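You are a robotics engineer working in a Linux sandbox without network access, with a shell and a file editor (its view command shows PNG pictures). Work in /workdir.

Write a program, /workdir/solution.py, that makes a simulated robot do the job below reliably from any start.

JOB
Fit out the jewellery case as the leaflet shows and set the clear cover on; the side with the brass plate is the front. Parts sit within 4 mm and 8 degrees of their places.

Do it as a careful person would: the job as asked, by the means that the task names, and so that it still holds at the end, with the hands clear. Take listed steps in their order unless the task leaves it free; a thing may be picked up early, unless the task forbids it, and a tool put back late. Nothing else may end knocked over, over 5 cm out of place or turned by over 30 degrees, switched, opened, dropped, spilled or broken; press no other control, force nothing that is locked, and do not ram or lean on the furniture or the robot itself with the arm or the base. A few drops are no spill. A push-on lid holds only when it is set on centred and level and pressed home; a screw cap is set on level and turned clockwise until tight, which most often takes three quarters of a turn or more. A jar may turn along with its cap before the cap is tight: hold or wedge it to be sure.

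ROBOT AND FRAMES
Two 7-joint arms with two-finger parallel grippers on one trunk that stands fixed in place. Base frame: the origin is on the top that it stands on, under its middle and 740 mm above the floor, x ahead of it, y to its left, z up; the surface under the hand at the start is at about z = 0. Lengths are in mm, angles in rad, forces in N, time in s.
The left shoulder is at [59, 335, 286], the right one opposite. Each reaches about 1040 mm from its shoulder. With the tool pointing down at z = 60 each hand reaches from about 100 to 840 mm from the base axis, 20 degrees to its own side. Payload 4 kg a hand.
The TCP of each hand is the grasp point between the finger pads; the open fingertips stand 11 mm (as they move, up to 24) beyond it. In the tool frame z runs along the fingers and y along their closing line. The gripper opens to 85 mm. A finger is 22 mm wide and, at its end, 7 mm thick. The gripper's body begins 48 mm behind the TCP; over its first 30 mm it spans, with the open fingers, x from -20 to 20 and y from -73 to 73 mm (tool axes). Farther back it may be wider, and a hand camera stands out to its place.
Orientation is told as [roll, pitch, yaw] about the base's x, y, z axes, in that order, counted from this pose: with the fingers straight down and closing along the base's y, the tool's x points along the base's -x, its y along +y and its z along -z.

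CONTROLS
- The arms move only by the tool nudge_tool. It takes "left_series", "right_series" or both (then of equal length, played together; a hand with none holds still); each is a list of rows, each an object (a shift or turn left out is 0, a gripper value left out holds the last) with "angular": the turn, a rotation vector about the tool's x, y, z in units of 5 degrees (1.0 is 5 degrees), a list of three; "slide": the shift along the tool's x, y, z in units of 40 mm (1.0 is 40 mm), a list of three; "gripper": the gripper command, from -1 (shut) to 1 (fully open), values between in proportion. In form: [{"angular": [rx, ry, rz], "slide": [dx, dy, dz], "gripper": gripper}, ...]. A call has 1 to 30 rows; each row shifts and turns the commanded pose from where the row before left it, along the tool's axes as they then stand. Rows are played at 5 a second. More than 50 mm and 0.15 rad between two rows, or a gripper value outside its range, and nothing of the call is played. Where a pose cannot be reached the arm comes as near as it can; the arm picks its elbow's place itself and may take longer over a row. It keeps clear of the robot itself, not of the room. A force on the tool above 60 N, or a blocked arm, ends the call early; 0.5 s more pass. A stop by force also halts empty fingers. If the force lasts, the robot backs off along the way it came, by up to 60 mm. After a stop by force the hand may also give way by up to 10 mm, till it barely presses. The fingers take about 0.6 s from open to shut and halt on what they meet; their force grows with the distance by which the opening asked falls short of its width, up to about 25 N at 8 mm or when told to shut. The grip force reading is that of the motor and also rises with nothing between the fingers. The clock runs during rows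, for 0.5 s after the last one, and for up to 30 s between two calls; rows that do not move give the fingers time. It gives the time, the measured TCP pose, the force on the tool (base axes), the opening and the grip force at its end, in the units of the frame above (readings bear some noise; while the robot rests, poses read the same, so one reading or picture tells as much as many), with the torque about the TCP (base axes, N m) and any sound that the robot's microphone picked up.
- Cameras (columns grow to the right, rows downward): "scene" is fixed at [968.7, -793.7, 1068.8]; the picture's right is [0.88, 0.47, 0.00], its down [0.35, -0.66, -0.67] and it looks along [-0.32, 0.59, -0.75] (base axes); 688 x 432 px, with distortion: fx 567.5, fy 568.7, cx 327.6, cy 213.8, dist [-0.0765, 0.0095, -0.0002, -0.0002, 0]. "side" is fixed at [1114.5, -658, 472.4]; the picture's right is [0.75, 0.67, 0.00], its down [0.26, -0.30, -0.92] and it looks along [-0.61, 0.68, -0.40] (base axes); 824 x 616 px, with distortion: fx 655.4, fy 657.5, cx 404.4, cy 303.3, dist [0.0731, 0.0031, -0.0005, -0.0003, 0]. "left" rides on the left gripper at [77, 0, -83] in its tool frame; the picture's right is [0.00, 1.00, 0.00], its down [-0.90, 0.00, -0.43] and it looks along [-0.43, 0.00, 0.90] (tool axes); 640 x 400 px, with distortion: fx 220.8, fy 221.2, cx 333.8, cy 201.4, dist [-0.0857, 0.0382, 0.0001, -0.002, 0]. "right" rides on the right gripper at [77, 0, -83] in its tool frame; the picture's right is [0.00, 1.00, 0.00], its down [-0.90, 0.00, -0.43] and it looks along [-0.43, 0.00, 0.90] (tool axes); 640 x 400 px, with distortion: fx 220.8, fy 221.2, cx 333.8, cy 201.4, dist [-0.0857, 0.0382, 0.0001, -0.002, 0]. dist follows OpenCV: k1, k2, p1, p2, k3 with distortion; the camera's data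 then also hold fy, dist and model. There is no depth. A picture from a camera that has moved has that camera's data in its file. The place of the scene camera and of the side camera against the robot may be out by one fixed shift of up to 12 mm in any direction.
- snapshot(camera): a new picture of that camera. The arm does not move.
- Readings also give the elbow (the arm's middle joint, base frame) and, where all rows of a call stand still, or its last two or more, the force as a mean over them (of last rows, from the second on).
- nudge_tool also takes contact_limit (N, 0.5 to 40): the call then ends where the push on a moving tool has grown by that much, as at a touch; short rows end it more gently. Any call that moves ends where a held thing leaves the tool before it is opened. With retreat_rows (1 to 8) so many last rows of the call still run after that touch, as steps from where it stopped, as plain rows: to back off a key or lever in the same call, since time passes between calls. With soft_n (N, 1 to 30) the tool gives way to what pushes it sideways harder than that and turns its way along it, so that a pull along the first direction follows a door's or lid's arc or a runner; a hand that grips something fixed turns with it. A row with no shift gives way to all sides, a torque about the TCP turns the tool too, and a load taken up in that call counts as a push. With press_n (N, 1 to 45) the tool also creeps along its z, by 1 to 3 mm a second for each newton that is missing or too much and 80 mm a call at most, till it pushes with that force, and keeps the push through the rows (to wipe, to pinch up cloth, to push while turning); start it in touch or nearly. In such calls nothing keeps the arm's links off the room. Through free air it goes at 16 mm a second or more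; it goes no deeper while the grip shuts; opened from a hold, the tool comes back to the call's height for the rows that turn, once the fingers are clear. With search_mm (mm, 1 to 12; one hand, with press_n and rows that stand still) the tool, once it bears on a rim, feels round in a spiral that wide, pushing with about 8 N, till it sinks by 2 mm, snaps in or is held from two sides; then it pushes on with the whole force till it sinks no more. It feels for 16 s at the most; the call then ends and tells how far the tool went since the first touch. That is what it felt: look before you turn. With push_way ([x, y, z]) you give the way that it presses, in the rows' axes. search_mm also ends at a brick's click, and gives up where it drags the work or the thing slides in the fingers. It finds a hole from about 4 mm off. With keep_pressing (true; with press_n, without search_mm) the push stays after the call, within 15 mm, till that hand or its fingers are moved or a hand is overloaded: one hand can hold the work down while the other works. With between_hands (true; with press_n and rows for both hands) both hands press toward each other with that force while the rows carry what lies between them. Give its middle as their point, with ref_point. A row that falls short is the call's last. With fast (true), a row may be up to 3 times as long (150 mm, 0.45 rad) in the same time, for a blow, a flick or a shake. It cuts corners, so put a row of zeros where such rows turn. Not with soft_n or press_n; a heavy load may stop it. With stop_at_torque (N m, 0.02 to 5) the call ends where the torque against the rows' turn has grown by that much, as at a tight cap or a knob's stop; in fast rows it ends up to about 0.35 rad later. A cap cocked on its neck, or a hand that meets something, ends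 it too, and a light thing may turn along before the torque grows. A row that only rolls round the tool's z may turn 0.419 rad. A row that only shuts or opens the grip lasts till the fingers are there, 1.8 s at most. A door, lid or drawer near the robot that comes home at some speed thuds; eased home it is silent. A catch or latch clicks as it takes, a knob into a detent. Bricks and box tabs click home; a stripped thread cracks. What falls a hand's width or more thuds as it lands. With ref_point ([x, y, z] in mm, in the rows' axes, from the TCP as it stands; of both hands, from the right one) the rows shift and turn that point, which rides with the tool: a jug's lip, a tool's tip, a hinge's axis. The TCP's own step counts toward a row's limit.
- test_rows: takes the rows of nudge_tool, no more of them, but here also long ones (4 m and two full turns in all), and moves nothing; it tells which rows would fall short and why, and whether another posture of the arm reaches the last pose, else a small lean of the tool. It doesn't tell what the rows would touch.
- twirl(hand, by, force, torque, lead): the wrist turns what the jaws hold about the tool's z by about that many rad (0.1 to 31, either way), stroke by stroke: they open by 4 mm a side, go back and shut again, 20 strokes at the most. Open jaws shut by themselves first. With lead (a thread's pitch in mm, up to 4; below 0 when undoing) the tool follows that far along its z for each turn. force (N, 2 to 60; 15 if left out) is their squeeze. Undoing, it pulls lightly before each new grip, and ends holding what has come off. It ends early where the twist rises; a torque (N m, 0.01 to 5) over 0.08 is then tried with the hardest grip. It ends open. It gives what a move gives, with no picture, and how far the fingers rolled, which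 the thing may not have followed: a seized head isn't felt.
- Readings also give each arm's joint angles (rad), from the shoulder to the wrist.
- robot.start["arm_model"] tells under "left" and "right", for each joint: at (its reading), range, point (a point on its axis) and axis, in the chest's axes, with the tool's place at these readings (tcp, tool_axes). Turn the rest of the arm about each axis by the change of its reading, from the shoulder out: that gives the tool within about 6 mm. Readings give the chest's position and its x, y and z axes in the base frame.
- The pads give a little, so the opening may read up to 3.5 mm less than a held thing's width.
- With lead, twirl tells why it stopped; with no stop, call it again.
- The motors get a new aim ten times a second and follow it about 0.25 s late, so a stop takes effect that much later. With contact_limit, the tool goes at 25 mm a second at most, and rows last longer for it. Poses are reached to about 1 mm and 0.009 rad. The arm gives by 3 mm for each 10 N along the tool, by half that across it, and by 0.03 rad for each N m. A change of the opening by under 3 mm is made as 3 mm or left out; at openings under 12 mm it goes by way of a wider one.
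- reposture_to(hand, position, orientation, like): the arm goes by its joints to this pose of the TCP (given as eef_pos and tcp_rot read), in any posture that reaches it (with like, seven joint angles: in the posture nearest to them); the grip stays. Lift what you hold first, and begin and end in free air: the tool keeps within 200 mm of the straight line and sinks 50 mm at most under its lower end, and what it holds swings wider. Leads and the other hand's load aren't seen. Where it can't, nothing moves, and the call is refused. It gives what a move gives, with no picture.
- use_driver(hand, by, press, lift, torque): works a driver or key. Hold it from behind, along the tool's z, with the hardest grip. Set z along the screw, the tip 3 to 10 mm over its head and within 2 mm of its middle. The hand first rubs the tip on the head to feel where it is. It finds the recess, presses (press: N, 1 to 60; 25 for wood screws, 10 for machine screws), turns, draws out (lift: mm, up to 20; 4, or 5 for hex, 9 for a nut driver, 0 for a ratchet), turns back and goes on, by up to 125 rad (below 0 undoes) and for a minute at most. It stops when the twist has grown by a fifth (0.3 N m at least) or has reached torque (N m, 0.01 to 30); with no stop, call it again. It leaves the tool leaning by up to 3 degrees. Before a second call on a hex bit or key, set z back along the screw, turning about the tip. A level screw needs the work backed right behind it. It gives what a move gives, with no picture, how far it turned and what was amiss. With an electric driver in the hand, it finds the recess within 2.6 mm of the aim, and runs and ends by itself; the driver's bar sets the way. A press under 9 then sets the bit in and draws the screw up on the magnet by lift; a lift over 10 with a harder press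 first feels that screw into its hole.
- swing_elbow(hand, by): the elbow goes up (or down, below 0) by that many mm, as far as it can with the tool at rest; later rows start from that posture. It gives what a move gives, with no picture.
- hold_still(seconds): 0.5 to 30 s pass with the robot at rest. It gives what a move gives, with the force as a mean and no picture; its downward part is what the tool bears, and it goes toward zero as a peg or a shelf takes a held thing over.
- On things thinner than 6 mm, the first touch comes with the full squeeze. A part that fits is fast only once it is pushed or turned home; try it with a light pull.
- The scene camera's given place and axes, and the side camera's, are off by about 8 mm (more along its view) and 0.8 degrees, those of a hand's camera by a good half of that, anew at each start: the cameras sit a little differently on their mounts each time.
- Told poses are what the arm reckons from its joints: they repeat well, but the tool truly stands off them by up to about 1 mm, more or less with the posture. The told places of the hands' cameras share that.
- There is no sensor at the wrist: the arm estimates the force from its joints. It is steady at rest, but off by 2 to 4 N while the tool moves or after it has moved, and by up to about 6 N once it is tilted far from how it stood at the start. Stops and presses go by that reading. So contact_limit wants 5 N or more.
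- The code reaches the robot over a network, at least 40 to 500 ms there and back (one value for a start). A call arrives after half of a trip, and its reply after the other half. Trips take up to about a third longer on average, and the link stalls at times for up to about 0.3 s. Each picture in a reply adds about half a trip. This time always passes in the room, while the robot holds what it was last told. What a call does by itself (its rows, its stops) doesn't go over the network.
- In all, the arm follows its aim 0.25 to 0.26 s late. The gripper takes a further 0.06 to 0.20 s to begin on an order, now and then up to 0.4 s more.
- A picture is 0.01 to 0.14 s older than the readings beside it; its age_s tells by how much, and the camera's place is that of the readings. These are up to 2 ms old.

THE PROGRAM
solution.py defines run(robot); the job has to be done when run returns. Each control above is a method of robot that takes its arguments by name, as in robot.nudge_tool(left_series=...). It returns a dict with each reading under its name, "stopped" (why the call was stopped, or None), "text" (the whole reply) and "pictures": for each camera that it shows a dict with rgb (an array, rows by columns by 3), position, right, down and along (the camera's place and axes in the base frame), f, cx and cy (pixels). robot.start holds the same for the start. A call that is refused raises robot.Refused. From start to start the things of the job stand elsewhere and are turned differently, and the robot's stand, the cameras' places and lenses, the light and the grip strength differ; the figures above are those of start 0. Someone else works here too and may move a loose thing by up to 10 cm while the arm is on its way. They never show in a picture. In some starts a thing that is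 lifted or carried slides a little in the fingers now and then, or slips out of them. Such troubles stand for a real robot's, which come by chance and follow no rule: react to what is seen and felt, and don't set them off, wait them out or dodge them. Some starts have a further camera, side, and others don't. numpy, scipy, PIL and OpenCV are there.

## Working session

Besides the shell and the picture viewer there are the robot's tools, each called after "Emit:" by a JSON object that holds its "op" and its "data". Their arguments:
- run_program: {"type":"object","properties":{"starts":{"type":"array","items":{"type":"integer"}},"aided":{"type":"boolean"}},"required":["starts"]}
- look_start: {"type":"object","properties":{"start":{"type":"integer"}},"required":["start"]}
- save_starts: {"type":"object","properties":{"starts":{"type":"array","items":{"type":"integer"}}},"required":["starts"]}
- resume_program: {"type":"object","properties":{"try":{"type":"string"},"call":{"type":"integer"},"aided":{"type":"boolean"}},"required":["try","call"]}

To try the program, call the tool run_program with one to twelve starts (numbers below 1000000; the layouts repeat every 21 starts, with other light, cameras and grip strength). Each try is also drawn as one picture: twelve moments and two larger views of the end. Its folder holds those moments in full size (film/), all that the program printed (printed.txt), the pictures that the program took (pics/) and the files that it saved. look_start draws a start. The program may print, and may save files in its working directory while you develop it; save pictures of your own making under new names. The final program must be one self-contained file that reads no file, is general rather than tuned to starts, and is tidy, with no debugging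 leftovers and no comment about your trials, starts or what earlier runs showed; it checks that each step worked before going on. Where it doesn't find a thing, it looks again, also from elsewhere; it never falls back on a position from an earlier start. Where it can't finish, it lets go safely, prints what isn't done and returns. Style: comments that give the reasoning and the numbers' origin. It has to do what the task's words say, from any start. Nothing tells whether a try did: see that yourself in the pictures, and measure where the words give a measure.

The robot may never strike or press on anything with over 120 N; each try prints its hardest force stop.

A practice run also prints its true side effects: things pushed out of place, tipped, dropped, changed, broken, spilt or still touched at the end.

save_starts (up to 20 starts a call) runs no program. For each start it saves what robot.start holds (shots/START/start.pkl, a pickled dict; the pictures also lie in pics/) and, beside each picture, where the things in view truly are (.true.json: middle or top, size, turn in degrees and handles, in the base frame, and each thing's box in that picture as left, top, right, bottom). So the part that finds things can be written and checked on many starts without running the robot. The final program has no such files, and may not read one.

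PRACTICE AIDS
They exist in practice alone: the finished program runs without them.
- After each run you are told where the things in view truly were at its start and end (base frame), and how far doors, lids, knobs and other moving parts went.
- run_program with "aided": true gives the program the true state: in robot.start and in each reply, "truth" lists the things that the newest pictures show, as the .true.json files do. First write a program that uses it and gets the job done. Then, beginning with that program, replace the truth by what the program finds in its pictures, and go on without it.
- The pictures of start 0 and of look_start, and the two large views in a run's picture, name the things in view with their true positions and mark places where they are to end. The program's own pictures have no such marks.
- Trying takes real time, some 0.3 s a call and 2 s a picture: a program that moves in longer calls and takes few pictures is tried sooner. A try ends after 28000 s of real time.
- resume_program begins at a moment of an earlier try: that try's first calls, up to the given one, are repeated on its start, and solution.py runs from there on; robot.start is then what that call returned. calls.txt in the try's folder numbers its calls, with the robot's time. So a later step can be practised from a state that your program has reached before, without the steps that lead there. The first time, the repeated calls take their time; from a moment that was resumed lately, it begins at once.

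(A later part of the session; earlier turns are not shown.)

Emit:
{"op": "run_program", "data": {"starts": [28,63,64,67,69,72,76,83], "aided": true}}

```text
start 28: the program ran to its end; ended at 1646 s after 1121 calls; force stops 0; side effects: none; picture: runs/025_start28/film.png
truly, at the start (base frame, mm): jewellery case middle [583.0, 185.0, 19.0], turned -89.0 degrees; long divider middle [445.0, 465.0, 18.0], turned 90.0 degrees; short divider middle [595.0, 380.0, 18.0], turned 180.0 degrees; short divider middle [595.0, 430.0, 18.0], turned 180.0 degrees; short divider middle [595.0, 480.0, 18.0], turned 180.0 degrees; ring roll middle [606.0, -180.0, 25.0], turned 6.0 degrees; ring roll middle [743.0, -189.0, 15.0], turned -99.0 degrees; ring roll middle [593.0, 8.0, 25.0], turned 87.0 degrees; ring roll middle [675.0, -35.0, 25.0], turned 106.0 degrees; watch pillow middle [683.0, 562.0, 25.0], turned 100.0 degrees; watch pillow middle [550.0, 550.0, 25.0], turned 90.0 degrees; ring cone middle [595.0, -85.0, 30.0], turned 180.0 degrees; case cover middle [482.0, -85.0, 47.0], turned 90.0 degrees; divider rack middle [550.0, 465.0, 8.0], turned 90.0 degrees; purple t-shirt middle [375.0, -344.0, 40.0], its own corners (two of the hem, then the upper outer ends) [[379.0, -264.0, 6.0], [398.0, -339.0, 5.0], [277.0, -360.0, 5.0], [448.0, -284.0, 7.0]], the middle of its top edge [323.0, -434.0, 5.0], 17% lying open; returns basket middle [365.0, -335.0, 43.0], turned 180.0 degrees
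truly, at the end (base frame, mm): jewellery case middle [583.0, 189.0, 19.0], turned -89.0 degrees; long divider middle [583.0, 189.0, 24.0], turned -89.0 degrees; short divider middle [583.0, 189.0, 24.0], turned -179.0 degrees; short divider middle [582.0, 240.0, 24.0], turned -179.0 degrees; short divider middle [584.0, 139.0, 24.0], turned -179.0 degrees; ring roll middle [535.0, 111.0, 31.0], turned -89.0 degrees; ring roll middle [567.0, 113.0, 31.0], turned -89.0 degrees; ring roll middle [533.0, 214.0, 31.0], turned 91.0 degrees; ring roll middle [565.0, 215.0, 31.0], turned 91.0 degrees; watch pillow middle [615.0, 265.0, 31.0], turned 91.0 degrees; watch pillow middle [617.0, 164.0, 31.0], turned 91.0 degrees; ring cone middle [550.0, 265.0, 36.0], turned 91.0 degrees; case cover middle [567.0, 104.0, 74.0], turned 82.0 degrees; blue jeans middle [369.0, 714.0, 40.0], its own corners (two of the hem, then the upper outer ends) [[500.0, 738.0, 45.0], [394.0, 814.0, 29.0], [290.0, 814.0, 6.0], [343.0, 716.0, 10.0]], the middle of its top edge [285.0, 729.0, 5.0], 22% lying open; purple t-shirt middle [375.0, -344.0, 40.0], its own corners (two of the hem, then the upper outer ends) [[379.0, -264.0, 6.0], [398.0, -339.0, 5.0], [277.0, -360.0, 5.0], [448.0, -284.0, 7.0]], the middle of its top edge [323.0, -434.0, 5.0], 17% lying open; orders basket middle [365.0, 715.0, 43.0], turned 180.0 degrees
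dropped on purpose: short divider
dropped on purpose: ring roll
solution.py:1738: UserWarning: Gimbal lock detected. Setting third angle to zero since it is not possible to uniquely determine all angles.
  if isinstance(a,(list,tuple)): return '['+' '.join(map(_fmt,a))+']'
dropped on purpose: ring cone
dropped on purpose: watch pillow
dropped on purpose: cover
no cover is to be seen
the cover is not where it was
no cover is to be seen
no cover is to be seen
no cover is to be seen
no cover is to be seen
no cover is to be seen
Not in place: cover.

start 63: the program ran to its end; ended at 1599 s after 918 calls; force stops 0; side effects: none; picture: runs/025_start63/film.png
truly, at the start (base frame, mm): jewellery case middle [520.0, -14.0, 19.0], turned -176.0 degrees; long divider middle [345.0, 265.0, 18.0], turned 90.0 degrees; short divider middle [495.0, 180.0, 18.0], turned -180.0 degrees; short divider middle [495.0, 230.0, 18.0], turned -180.0 degrees; short divider middle [495.0, 280.0, 18.0], turned -180.0 degrees; ring roll middle [600.0, -367.0, 25.0], turned -66.0 degrees; ring roll middle [597.0, -275.0, 25.0], turned -82.0 degrees; ring roll middle [533.0, -155.0, 25.0], turned 93.0 degrees; ring roll middle [583.0, -188.0, 25.0], turned 174.0 degrees; watch pillow middle [610.0, 318.0, 23.0], turned -178.0 degrees; watch pillow middle [450.0, 350.0, 25.0], turned 90.0 degrees; ring cone middle [509.0, -274.0, 30.0], turned 174.0 degrees; case cover middle [396.0, -263.0, 47.0], turned 84.0 degrees; cover board middle [464.0, -269.0, 3.0], turned 84.0 degrees; divider rack middle [450.0, 265.0, 8.0], turned 90.0 degrees; case leaflet middle [179.0, -61.0, 133.0], turned 89.0 degrees
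truly, at the end (base frame, mm): jewellery case middle [521.0, -14.0, 19.0], turned -176.0 degrees; long divider middle [521.0, -15.0, 24.0], turned 4.0 degrees; short divider middle [470.0, -18.0, 24.0], turned 94.0 degrees; short divider middle [572.0, -11.0, 24.0], turned 94.0 degrees; short divider middle [521.0, -15.0, 24.0], turned 94.0 degrees; ring roll middle [545.0, 5.0, 31.0], turned 5.0 degrees; ring roll middle [444.0, -2.0, 31.0], turned -177.0 degrees; ring roll middle [544.0, 37.0, 31.0], turned -176.0 degrees; ring roll middle [441.0, 30.0, 31.0], turned -176.0 degrees; watch pillow middle [610.0, 318.0, 23.0], turned -179.0 degrees; watch pillow middle [450.0, 350.0, 25.0], turned 90.0 degrees; ring cone middle [582.0, -236.0, 20.0], turned -98.0 degrees; case cover middle [396.0, -262.0, 47.0], turned 84.0 degrees; purple t-shirt middle [275.0, -544.0, 40.0], its own corners (two of the hem, then the upper outer ends) [[279.0, -464.0, 6.0], [298.0, -539.0, 5.0], [177.0, -560.0, 5.0], [348.0, -483.0, 7.0]], the middle of its top edge [223.0, -634.0, 5.0], 17% lying open; blue jeans middle [269.0, 515.0, 40.0], its own corners (two of the hem, then the upper outer ends) [[400.0, 538.0, 45.0], [294.0, 614.0, 29.0], [190.0, 614.0, 6.0], [243.0, 516.0, 10.0]], the middle of its top edge [185.0, 529.0, 5.0], 22% lying open; returns basket middle [265.0, -535.0, 43.0], turned 180.0 degrees
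dropped on purpose: long divider
dropped on purpose: ring roll
dropped on purpose: ring cone
there was no room to grip the ring cone
there was no room to grip the ring cone
there was no room to grip the ring cone
there was no room to grip the ring cone
no ring cone is to be seen
no ring cone is to be seen
there was no room to grip the ring cone
Not in place: ring cone, watch pillow, watch pillow, cover.

start 64: the program ran to its end; ended at 1515 s after 924 calls; force stops 0; side effects: none; picture: runs/025_start64/film.png
truly, at the start (base frame, mm): jewellery case middle [593.0, 181.0, 19.0], turned -14.0 degrees; long divider middle [445.0, 465.0, 18.0], turned 90.0 degrees; short divider middle [595.0, 380.0, 18.0], turned 180.0 degrees; short divider middle [595.0, 430.0, 18.0], turned 180.0 degrees; short divider middle [595.0, 480.0, 18.0], turned 180.0 degrees; ring roll middle [660.0, -178.0, 25.0], turned 90.0 degrees; ring roll middle [660.0, -116.0, 25.0], turned 180.0 degrees; ring roll middle [660.0, -54.0, 25.0], turned 90.0 degrees; ring roll middle [660.0, 8.0, 25.0], turned 180.0 degrees; watch pillow middle [711.0, 578.0, 23.0], turned -20.0 degrees; watch pillow middle [639.0, 535.0, 25.0], turned 2.0 degrees; ring cone middle [595.0, -85.0, 30.0], turned 180.0 degrees; case cover middle [482.0, -85.0, 47.0], turned 90.0 degrees; divider rack middle [550.0, 465.0, 8.0], turned 90.0 degrees; purple t-shirt middle [375.0, -344.0, 40.0], its own corners (two of the hem, then the upper outer ends) [[379.0, -264.0, 6.0], [398.0, -339.0, 5.0], [277.0, -360.0, 5.0], [448.0, -284.0, 7.0]], the middle of its top edge [323.0, -434.0, 5.0], 17% lying open; returns basket middle [365.0, -335.0, 43.0], turned 180.0 degrees
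truly, at the end (base frame, mm): jewellery case middle [596.0, 175.0, 19.0], turned -13.0 degrees; long divider middle [596.0, 175.0, 24.0], turned -13.0 degrees; short divider middle [596.0, 175.0, 24.0], turned 77.0 degrees; short divider middle [546.0, 186.0, 24.0], turned 76.0 degrees; short divider middle [645.0, 163.0, 24.0], turned 77.0 degrees; ring roll middle [560.0, 132.0, 31.0], turned 167.0 degrees; ring roll middle [658.0, 110.0, 31.0], turned 167.0 degrees; ring roll middle [567.0, 163.0, 31.0], turned 166.0 degrees; ring roll middle [666.0, 139.0, 31.0], turned 167.0 degrees; watch pillow middle [711.0, 575.0, 23.0], turned -18.0 degrees; watch pillow middle [639.0, 532.0, 25.0], turned 2.0 degrees; ring cone middle [460.0, 94.0, 14.0], turned 171.0 degrees; case cover middle [482.0, -85.0, 47.0], turned 90.0 degrees; blue jeans middle [369.0, 714.0, 40.0], its own corners (two of the hem, then the upper outer ends) [[500.0, 738.0, 45.0], [394.0, 814.0, 29.0], [290.0, 814.0, 6.0], [343.0, 716.0, 10.0]], the middle of its top edge [285.0, 729.0, 5.0], 22% lying open; purple t-shirt middle [375.0, -344.0, 40.0], its own corners (two of the hem, then the upper outer ends) [[379.0, -264.0, 6.0], [398.0, -339.0, 5.0], [277.0, -360.0, 5.0], [448.0, -284.0, 7.0]], the middle of its top edge [323.0, -434.0, 5.0], 17% lying open; orders basket middle [365.0, 715.0, 43.0], turned 180.0 degrees
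truly, parts that move: pink card box right front ear turns from 90 (shut) to 0 (open) degrees: -0 at the start, -0 to -0 on the way, -0 at the end; pink card box right side turns from 90 (shut) to 0 (open) degrees: 0 at the start, 0 to 0 on the way, 0 at the end; pink card box right back ear turns from 90 (shut) to 0 (open) degrees: 0 at the start, 0 to 0 on the way, 0 at the end; pink card box right lid wing turns from 90 (shut) to 0 (open) degrees: 0 at the start, 0 to 0 on the way, 0 at the end
dropped on purpose: long divider
the fingers did not close on the long divider
the fingers did not close on the long divider
the fingers did not close on the long divider
dropped on purpose: ring roll
dropped on purpose: ring cone
no ring cone is to be seen
there was no room to grip the ring cone
no ring cone is to be seen
no ring cone is to be seen
no ring cone is to be seen
no ring cone is to be seen
no ring cone is to be seen
Not in place: ring cone, watch pillow, watch pillow, cover.

start 67: the program ran to its end; ended at 1467 s after 1023 calls; force stops 0; side effects: none; picture: runs/025_start67/film.png
truly, at the start (base frame, mm): jewellery case middle [474.0, -10.0, 19.0], turned -87.0 degrees; long divider middle [345.0, 265.0, 18.0], turned 90.0 degrees; short divider middle [495.0, 180.0, 18.0], turned 180.0 degrees; short divider middle [495.0, 230.0, 18.0], turned 180.0 degrees; short divider middle [495.0, 280.0, 18.0], turned 180.0 degrees; ring roll middle [589.0, -402.0, 25.0], turned 63.0 degrees; ring roll middle [606.0, -317.0, 24.0], turned 131.0 degrees; ring roll middle [560.0, -254.0, 25.0], turned 90.0 degrees; ring roll middle [586.0, -181.0, 25.0], turned -32.0 degrees; watch pillow middle [552.0, 331.0, 25.0], turned 138.0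 degrees; watch pillow middle [450.0, 350.0, 25.0], turned 90.0 degrees; ring cone middle [495.0, -285.0, 30.0], turned 180.0 degrees; case cover middle [382.0, -285.0, 47.0], turned 90.0 degrees; divider rack middle [450.0, 265.0, 8.0], turned 90.0 degrees; cover board middle [450.0, -285.0, 3.0], turned 90.0 degrees; case leaflet middle [169.0, 0.0, 133.0], turned 89.0 degrees
truly, at the end (base frame, mm): jewellery case middle [474.0, -8.0, 19.0], turned -87.0 degrees; long divider middle [474.0, -8.0, 24.0], turned -87.0 degrees; short divider middle [477.0, -59.0, 24.0], turned -177.0 degrees; short divider middle [474.0, -8.0, 24.0], turned -177.0 degrees; short divider middle [471.0, 43.0, 24.0], turned -177.0 degrees; ring roll middle [423.0, 13.0, 31.0], turned 93.0 degrees; ring roll middle [460.0, -84.0, 31.0], turned 93.0 degrees; ring roll middle [429.0, -87.0, 31.0], turned 93.0 degrees; ring roll middle [455.0, 15.0, 31.0], turned -87.0 degrees; watch pillow middle [503.0, 69.0, 31.0], turned 93.0 degrees; watch pillow middle [508.0, -32.0, 31.0], turned 93.0 degrees; ring cone middle [438.0, 67.0, 36.0], turned -87.0 degrees; case cover middle [461.0, -77.0, 73.0], turned 88.0 degrees; purple t-shirt middle [275.0, -544.0, 40.0], its own corners (two of the hem, then the upper outer ends) [[279.0, -464.0, 6.0], [298.0, -539.0, 5.0], [177.0, -560.0, 5.0], [348.0, -484.0, 7.0]], the middle of its top edge [223.0, -634.0, 5.0], 17% lying open; blue jeans middle [269.0, 514.0, 40.0], its own corners (two of the hem, then the upper outer ends) [[400.0, 538.0, 45.0], [294.0, 614.0, 29.0], [190.0, 614.0, 6.0], [243.0, 516.0, 10.0]], the middle of its top edge [185.0, 529.0, 5.0], 22% lying open; returns basket middle [265.0, -535.0, 43.0], turned 180.0 degrees
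dropped on purpose: long divider
dropped on purpose: ring roll
dropped on purpose: ring cone
dropped on purpose: watch pillow
dropped on purpose: cover
no cover is to be seen
no cover is to be seen
no cover is to be seen
no cover is to be seen
the cover is not where it was
no cover is to be seen
no cover is to be seen
Not in place: cover.

start 69: the program ran to its end; ended at 2463 s after 1400 calls; force stops 0; side effects: none; picture: runs/025_start69/film.png
truly, at the start (base frame, mm): jewellery case middle [510.0, -65.0, 19.0], turned 87.0 degrees; long divider middle [395.0, 215.0, 18.0], turned 90.0 degrees; short divider middle [545.0, 130.0, 18.0], turned 180.0 degrees; short divider middle [545.0, 180.0, 18.0], turned 180.0 degrees; short divider middle [545.0, 230.0, 18.0], turned 180.0 degrees; ring roll middle [562.0, -427.0, 25.0], turned 88.0 degrees; ring roll middle [610.0, -366.0, 25.0], turned 180.0 degrees; ring roll middle [646.0, -197.0, 22.0], turned -94.0 degrees; ring roll middle [539.0, -229.0, 25.0], turned 89.0 degrees; watch pillow middle [660.0, 350.0, 22.0], turned 83.0 degrees; watch pillow middle [575.0, 297.0, 25.0], turned -114.0 degrees; ring cone middle [545.0, -335.0, 30.0], turned 180.0 degrees; case cover middle [432.0, -335.0, 47.0], turned 90.0 degrees; divider rack middle [500.0, 215.0, 8.0], turned 90.0 degrees; cover board middle [500.0, -335.0, 3.0], turned 90.0 degrees; case leaflet middle [220.0, -39.0, 133.0], turned 89.0 degrees
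truly, at the end (base frame, mm): jewellery case middle [510.0, -68.0, 19.0], turned 87.0 degrees; long divider middle [510.0, -67.0, 24.0], turned -93.0 degrees; short divider middle [512.0, -17.0, 24.0], turned 177.0 degrees; short divider middle [510.0, -68.0, 24.0], turned 178.0 degrees; short divider middle [508.0, -118.0, 24.0], turned 177.0 degrees; ring roll middle [558.0, -94.0, 31.0], turned 88.0 degrees; ring roll middle [563.0, 8.0, 31.0], turned -93.0 degrees; ring roll middle [526.0, -94.0, 31.0], turned -93.0 degrees; ring roll middle [532.0, 9.0, 31.0], turned 87.0 degrees; watch pillow middle [479.0, -42.0, 31.0], turned 88.0 degrees; watch pillow middle [474.0, -143.0, 31.0], turned -93.0 degrees; ring cone middle [539.0, -145.0, 36.0], turned -94.0 degrees; case cover middle [511.0, -363.0, 47.0], turned 89.0 degrees; purple t-shirt middle [325.0, -594.0, 40.0], its own corners (two of the hem, then the upper outer ends) [[329.0, -514.0, 6.0], [348.0, -589.0, 5.0], [226.0, -610.0, 5.0], [398.0, -534.0, 7.0]], the middle of its top edge [273.0, -684.0, 5.0], 17% lying open; blue jeans middle [319.0, 464.0, 40.0], its own corners (two of the hem, then the upper outer ends) [[450.0, 488.0, 45.0], [344.0, 564.0, 29.0], [240.0, 564.0, 6.0], [293.0, 466.0, 10.0]], the middle of its top edge [235.0, 479.0, 5.0], 22% lying open; returns basket middle [315.0, -585.0, 43.0], turned 180.0 degrees
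dropped on purpose: long divider
the long divider did not go in
the long divider did not go in
dropped on purpose: ring roll
the ring roll is not where it was
there was no room to grip the ring roll
dropped on purpose: ring cone
dropped on purpose: watch pillow
dropped on purpose: cover
the cover is not where it was
no cover is to be seen
the cover is not where it was
no cover is to be seen
no cover is to be seen
no cover is to be seen
no cover is to be seen
Not in place: cover.

start 72: the program ran to its end; ended at 1046 s after 615 calls; force stops 0; side effects: none; picture: runs/025_start72/film.png
truly, at the start (base frame, mm): jewellery case middle [560.0, 208.0, 19.0], turned 178.0 degrees; long divider middle [445.0, 465.0, 18.0], turned 90.0 degrees; short divider middle [595.0, 380.0, 18.0], turned -180.0 degrees; short divider middle [595.0, 430.0, 18.0], turned -180.0 degrees; short divider middle [595.0, 480.0, 18.0], turned -180.0 degrees; ring roll middle [652.0, -183.0, 25.0], turned -163.0 degrees; ring roll middle [660.0, -116.0, 25.0], turned 180.0 degrees; ring roll middle [695.0, 18.0, 25.0], turned -178.0 degrees; ring roll middle [603.0, 26.0, 25.0], turned -36.0 degrees; watch pillow middle [642.0, 570.0, 25.0], turned 142.0 degrees; watch pillow middle [520.0, 547.0, 25.0], turned -107.0 degrees; ring cone middle [595.0, -85.0, 30.0], turned 180.0 degrees; case cover middle [482.0, -85.0, 47.0], turned 90.0 degrees; case leaflet middle [273.0, 216.0, 133.0], turned 93.0 degrees; cover board middle [550.0, -85.0, 3.0], turned 90.0 degrees; divider rack middle [550.0, 465.0, 8.0], turned 90.0 degrees
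truly, at the end (base frame, mm): jewellery case middle [560.0, 208.0, 19.0], turned 178.0 degrees; long divider middle [522.0, 353.0, 12.0], turned 3.0 degrees; short divider middle [593.0, 407.0, 13.0], turned -179.0 degrees; short divider middle [594.0, 473.0, 18.0], turned -179.0 degrees; short divider middle [592.0, 524.0, 18.0], turned -179.0 degrees; ring roll middle [652.0, -183.0, 25.0], turned -163.0 degrees; ring roll middle [660.0, -116.0, 25.0], turned 180.0 degrees; ring roll middle [695.0, 18.0, 25.0], turned -178.0 degrees; ring roll middle [603.0, 26.0, 25.0], turned -36.0 degrees; watch pillow middle [638.0, 613.0, 25.0], turned 143.0 degrees; watch pillow middle [516.0, 588.0, 25.0], turned -105.0 degrees; ring cone middle [595.0, -85.0, 30.0], turned 180.0 degrees; case cover middle [482.0, -85.0, 47.0], turned 90.0 degrees; purple t-shirt middle [375.0, -344.0, 40.0], its own corners (two of the hem, then the upper outer ends) [[379.0, -264.0, 6.0], [398.0, -339.0, 5.0], [277.0, -360.0, 5.0], [448.0, -283.0, 7.0]], the middle of its top edge [323.0, -434.0, 5.0], 17% lying open; blue jeans middle [361.0, 738.0, 40.0], its own corners (two of the hem, then the upper outer ends) [[491.0, 763.0, 44.0], [384.0, 838.0, 29.0], [280.0, 835.0, 6.0], [335.0, 739.0, 10.0]], the middle of its top edge [277.0, 750.0, 5.0], 22% lying open; divider rack middle [548.0, 508.0, 8.0], turned 91.0 degrees
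dropped on purpose: long divider
there was no room to grip the long divider
there was no room to grip the long divider
there was no room to grip the long divider
there was no room to grip the long divider
the long divider did not go in
the long divider is not where it was
no long divider is to be seen
Not in place: long divider, short divider, short divider, short divider, ring roll, ring roll, ring roll, ring roll, ring cone, watch pillow, watch pillow, cover.

start 76: the program ran to its end; ended at 1821 s after 1114 calls; force stops 0; side effects: none; picture: runs/025_start76/film.png
truly, at the start (base frame, mm): jewellery case middle [543.0, 196.0, 19.0], turned 87.0 degrees; long divider middle [445.0, 465.0, 18.0], turned 90.0 degrees; short divider middle [595.0, 380.0, 18.0], turned 180.0 degrees; short divider middle [595.0, 430.0, 18.0], turned 180.0 degrees; short divider middle [595.0, 480.0, 18.0], turned 180.0 degrees; ring roll middle [698.0, -126.0, 25.0], turned 108.0 degrees; ring roll middle [607.0, -204.0, 25.0], turned 108.0 degrees; ring roll middle [660.0, -54.0, 25.0], turned 90.0 degrees; ring roll middle [620.0, 18.0, 25.0], turned 50.0 degrees; watch pillow middle [655.0, 569.0, 25.0], turned -79.0 degrees; watch pillow middle [571.0, 533.0, 25.0], turned 47.0 degrees; ring cone middle [601.0, -130.0, 30.0], turned 11.0 degrees; case cover middle [482.0, -85.0, 47.0], turned 90.0 degrees; divider rack middle [550.0, 465.0, 8.0], turned 90.0 degrees; case leaflet middle [272.0, 231.0, 133.0], turned 94.0 degrees; cover board middle [550.0, -85.0, 3.0], turned 90.0 degrees
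truly, at the end (base frame, mm): jewellery case middle [543.0, 193.0, 19.0], turned 87.0 degrees; long divider middle [543.0, 193.0, 24.0], turned -93.0 degrees; short divider middle [546.0, 244.0, 24.0], turned 177.0 degrees; short divider middle [543.0, 193.0, 24.0], turned 178.0 degrees; short divider middle [541.0, 142.0, 24.0], turned 177.0 degrees; ring roll middle [564.0, 269.0, 31.0], turned 87.0 degrees; ring roll middle [559.0, 166.0, 31.0], turned 87.0 degrees; ring roll middle [596.0, 268.0, 31.0], turned 87.0 degrees; ring roll middle [590.0, 166.0, 31.0], turned 86.0 degrees; watch pillow middle [508.0, 119.0, 31.0], turned -93.0 degrees; watch pillow middle [512.0, 219.0, 31.0], turned 88.0 degrees; ring cone middle [573.0, 116.0, 36.0], turned 87.0 degrees; case cover middle [528.0, 130.0, 73.0], turned 87.0 degrees; blue jeans middle [369.0, 714.0, 40.0], its own corners (two of the hem, then the upper outer ends) [[500.0, 738.0, 45.0], [394.0, 814.0, 29.0], [290.0, 814.0, 6.0], [343.0, 716.0, 10.0]], the middle of its top edge [285.0, 729.0, 5.0], 22% lying open; purple t-shirt middle [375.0, -344.0, 40.0], its own corners (two of the hem, then the upper outer ends) [[379.0, -264.0, 6.0], [398.0, -339.0, 5.0], [277.0, -360.0, 5.0], [448.0, -284.0, 7.0]], the middle of its top edge [323.0, -434.0, 5.0], 17% lying open; orders basket middle [365.0, 715.0, 43.0], turned 180.0 degrees
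dropped on purpose: short divider
the short divider is not where it was
the short divider is not where it was
dropped on purpose: ring roll
dropped on purpose: ring cone
dropped on purpose: watch pillow
dropped on purpose: cover
no cover is to be seen
the cover is not where it was
no cover is to be seen
no cover is to be seen
no cover is to be seen
no cover is to be seen
no cover is to be seen
Not in place: cover.

start 83: the program ran to its end; ended at 1807 s after 929 calls; force stops 0; side effects: none; picture: runs/025_start83/film.png
truly, at the start (base frame, mm): jewellery case middle [512.0, -10.0, 19.0], turned 95.0 degrees; long divider middle [345.0, 265.0, 18.0], turned 90.0 degrees; short divider middle [495.0, 180.0, 18.0], turned 180.0 degrees; short divider middle [495.0, 230.0, 18.0], turned 180.0 degrees; short divider middle [495.0, 280.0, 18.0], turned 180.0 degrees; ring roll middle [595.0, -344.0, 25.0], turned 93.0 degrees; ring roll middle [505.0, -372.0, 25.0], turned -122.0 degrees; ring roll middle [599.0, -233.0, 25.0], turned -111.0 degrees; ring roll middle [530.0, -184.0, 25.0], turned -72.0 degrees; watch pillow middle [613.0, 392.0, 22.0], turned -172.0 degrees; watch pillow middle [468.0, 332.0, 25.0], turned -98.0 degrees; ring cone middle [504.0, -277.0, 30.0], turned 179.0 degrees; case cover middle [391.0, -275.0, 47.0], turned 89.0 degrees; divider rack middle [450.0, 265.0, 8.0], turned 90.0 degrees; cover board middle [459.0, -277.0, 3.0], turned 89.0 degrees; case leaflet middle [177.0, -2.0, 133.0], turned 90.0 degrees
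truly, at the end (base frame, mm): jewellery case middle [513.0, -9.0, 19.0], turned 95.0 degrees; long divider middle [513.0, -9.0, 24.0], turned 95.0 degrees; short divider middle [517.0, -60.0, 24.0], turned -175.0 degrees; short divider middle [512.0, -9.0, 24.0], turned -175.0 degrees; short divider middle [556.0, 169.0, 5.0], turned -165.0 degrees; ring roll middle [595.0, -344.0, 25.0], turned 93.0 degrees; ring roll middle [505.0, -372.0, 25.0], turned -122.0 degrees; ring roll middle [599.0, -233.0, 25.0], turned -111.0 degrees; ring roll middle [530.0, -184.0, 25.0], turned -72.0 degrees; watch pillow middle [634.0, 443.0, 21.0], turned 163.0 degrees; watch pillow middle [485.0, 363.0, 25.0], turned -86.0 degrees; ring cone middle [504.0, -277.0, 30.0], turned 179.0 degrees; case cover middle [391.0, -275.0, 47.0], turned 89.0 degrees; purple t-shirt middle [275.0, -544.0, 40.0], its own corners (two of the hem, then the upper outer ends) [[279.0, -464.0, 6.0], [298.0, -539.0, 5.0], [177.0, -560.0, 5.0], [348.0, -484.0, 7.0]], the middle of its top edge [223.0, -634.0, 5.0], 17% lying open; blue jeans middle [269.0, 515.0, 40.0], its own corners (two of the hem, then the upper outer ends) [[399.0, 540.0, 45.0], [294.0, 615.0, 29.0], [189.0, 614.0, 6.0], [243.0, 517.0, 10.0]], the middle of its top edge [185.0, 529.0, 5.0], 23% lying open; orders basket middle [265.0, 516.0, 43.0], turned -180.0 degrees
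dropped on purpose: short divider
there was no room to grip the short divider
there was no room to grip the short divider
there was no room to grip the short divider
there was no room to grip the short divider
there was no room to grip the short divider
there was no room to grip the short divider
there was no room to grip the short divider
there was no room to grip the short divider
there was no room to grip the short divider
Not in place: short divider, ring roll, ring roll, ring roll, ring roll, ring cone, watch pillow, watch pillow, cover.
```

```bash
cd /workdir; ls; ls dev; wc -l dev/p*_*.py; ls runs | tail -12
```

```text
dev
dev_v1
dev_v2
dev_v3
dev_v4
dev_v5
pics
runs
shots
solution.py
start0
v
__pycache__
brief.sh
build.py
cal_004_start0.npy
cal_005_start21.npy
cam.py
collect.py
collect2.py
ctx.sh
devhooks.py
dv.py
ed.py
extra.py
extra_drop.py
fit0.py
leaf.py
mlib.py
mont.py
p1_base.py
p2_parts.py
p3_see.py
p4_find.py
p5_arm.py
p6_grips.py
p7_job.py
show.py
t1.py
t10.py
t11.py
t12.py
t13.py
t14.py
t15.py
t16.py
t17.py
t18.py
t19.py
t2.py
t20.py
t21.py
t22.py
t23.py
t24.py
t25.py
t26.py
t27.py
t28.py
t29.py
t3.py
t30.py
t31.py
t32.py
t33.py
t34.py
t35.py
t36.py
t37.py
t38.py
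t39.py
t4.py
t40.py
t41.py
t42.py
t43.py
t5.py
t50.py
t51.py
t52.py
t53.py
t54.py
t6.py
t7.py
t8.py
t9.py
truth.py
  224 dev/p1_base.py
   37 dev/p2_parts.py
  225 dev/p3_see.py
  276 dev/p4_find.py
  185 dev/p5_arm.py
  110 dev/p6_grips.py
  671 dev/p7_job.py
 1728 total
024_start59
024_start60
024_start61
024_start65
025_start28
025_start63
025_start64
025_start67
025_start69
025_start72
025_start76
025_start83
```

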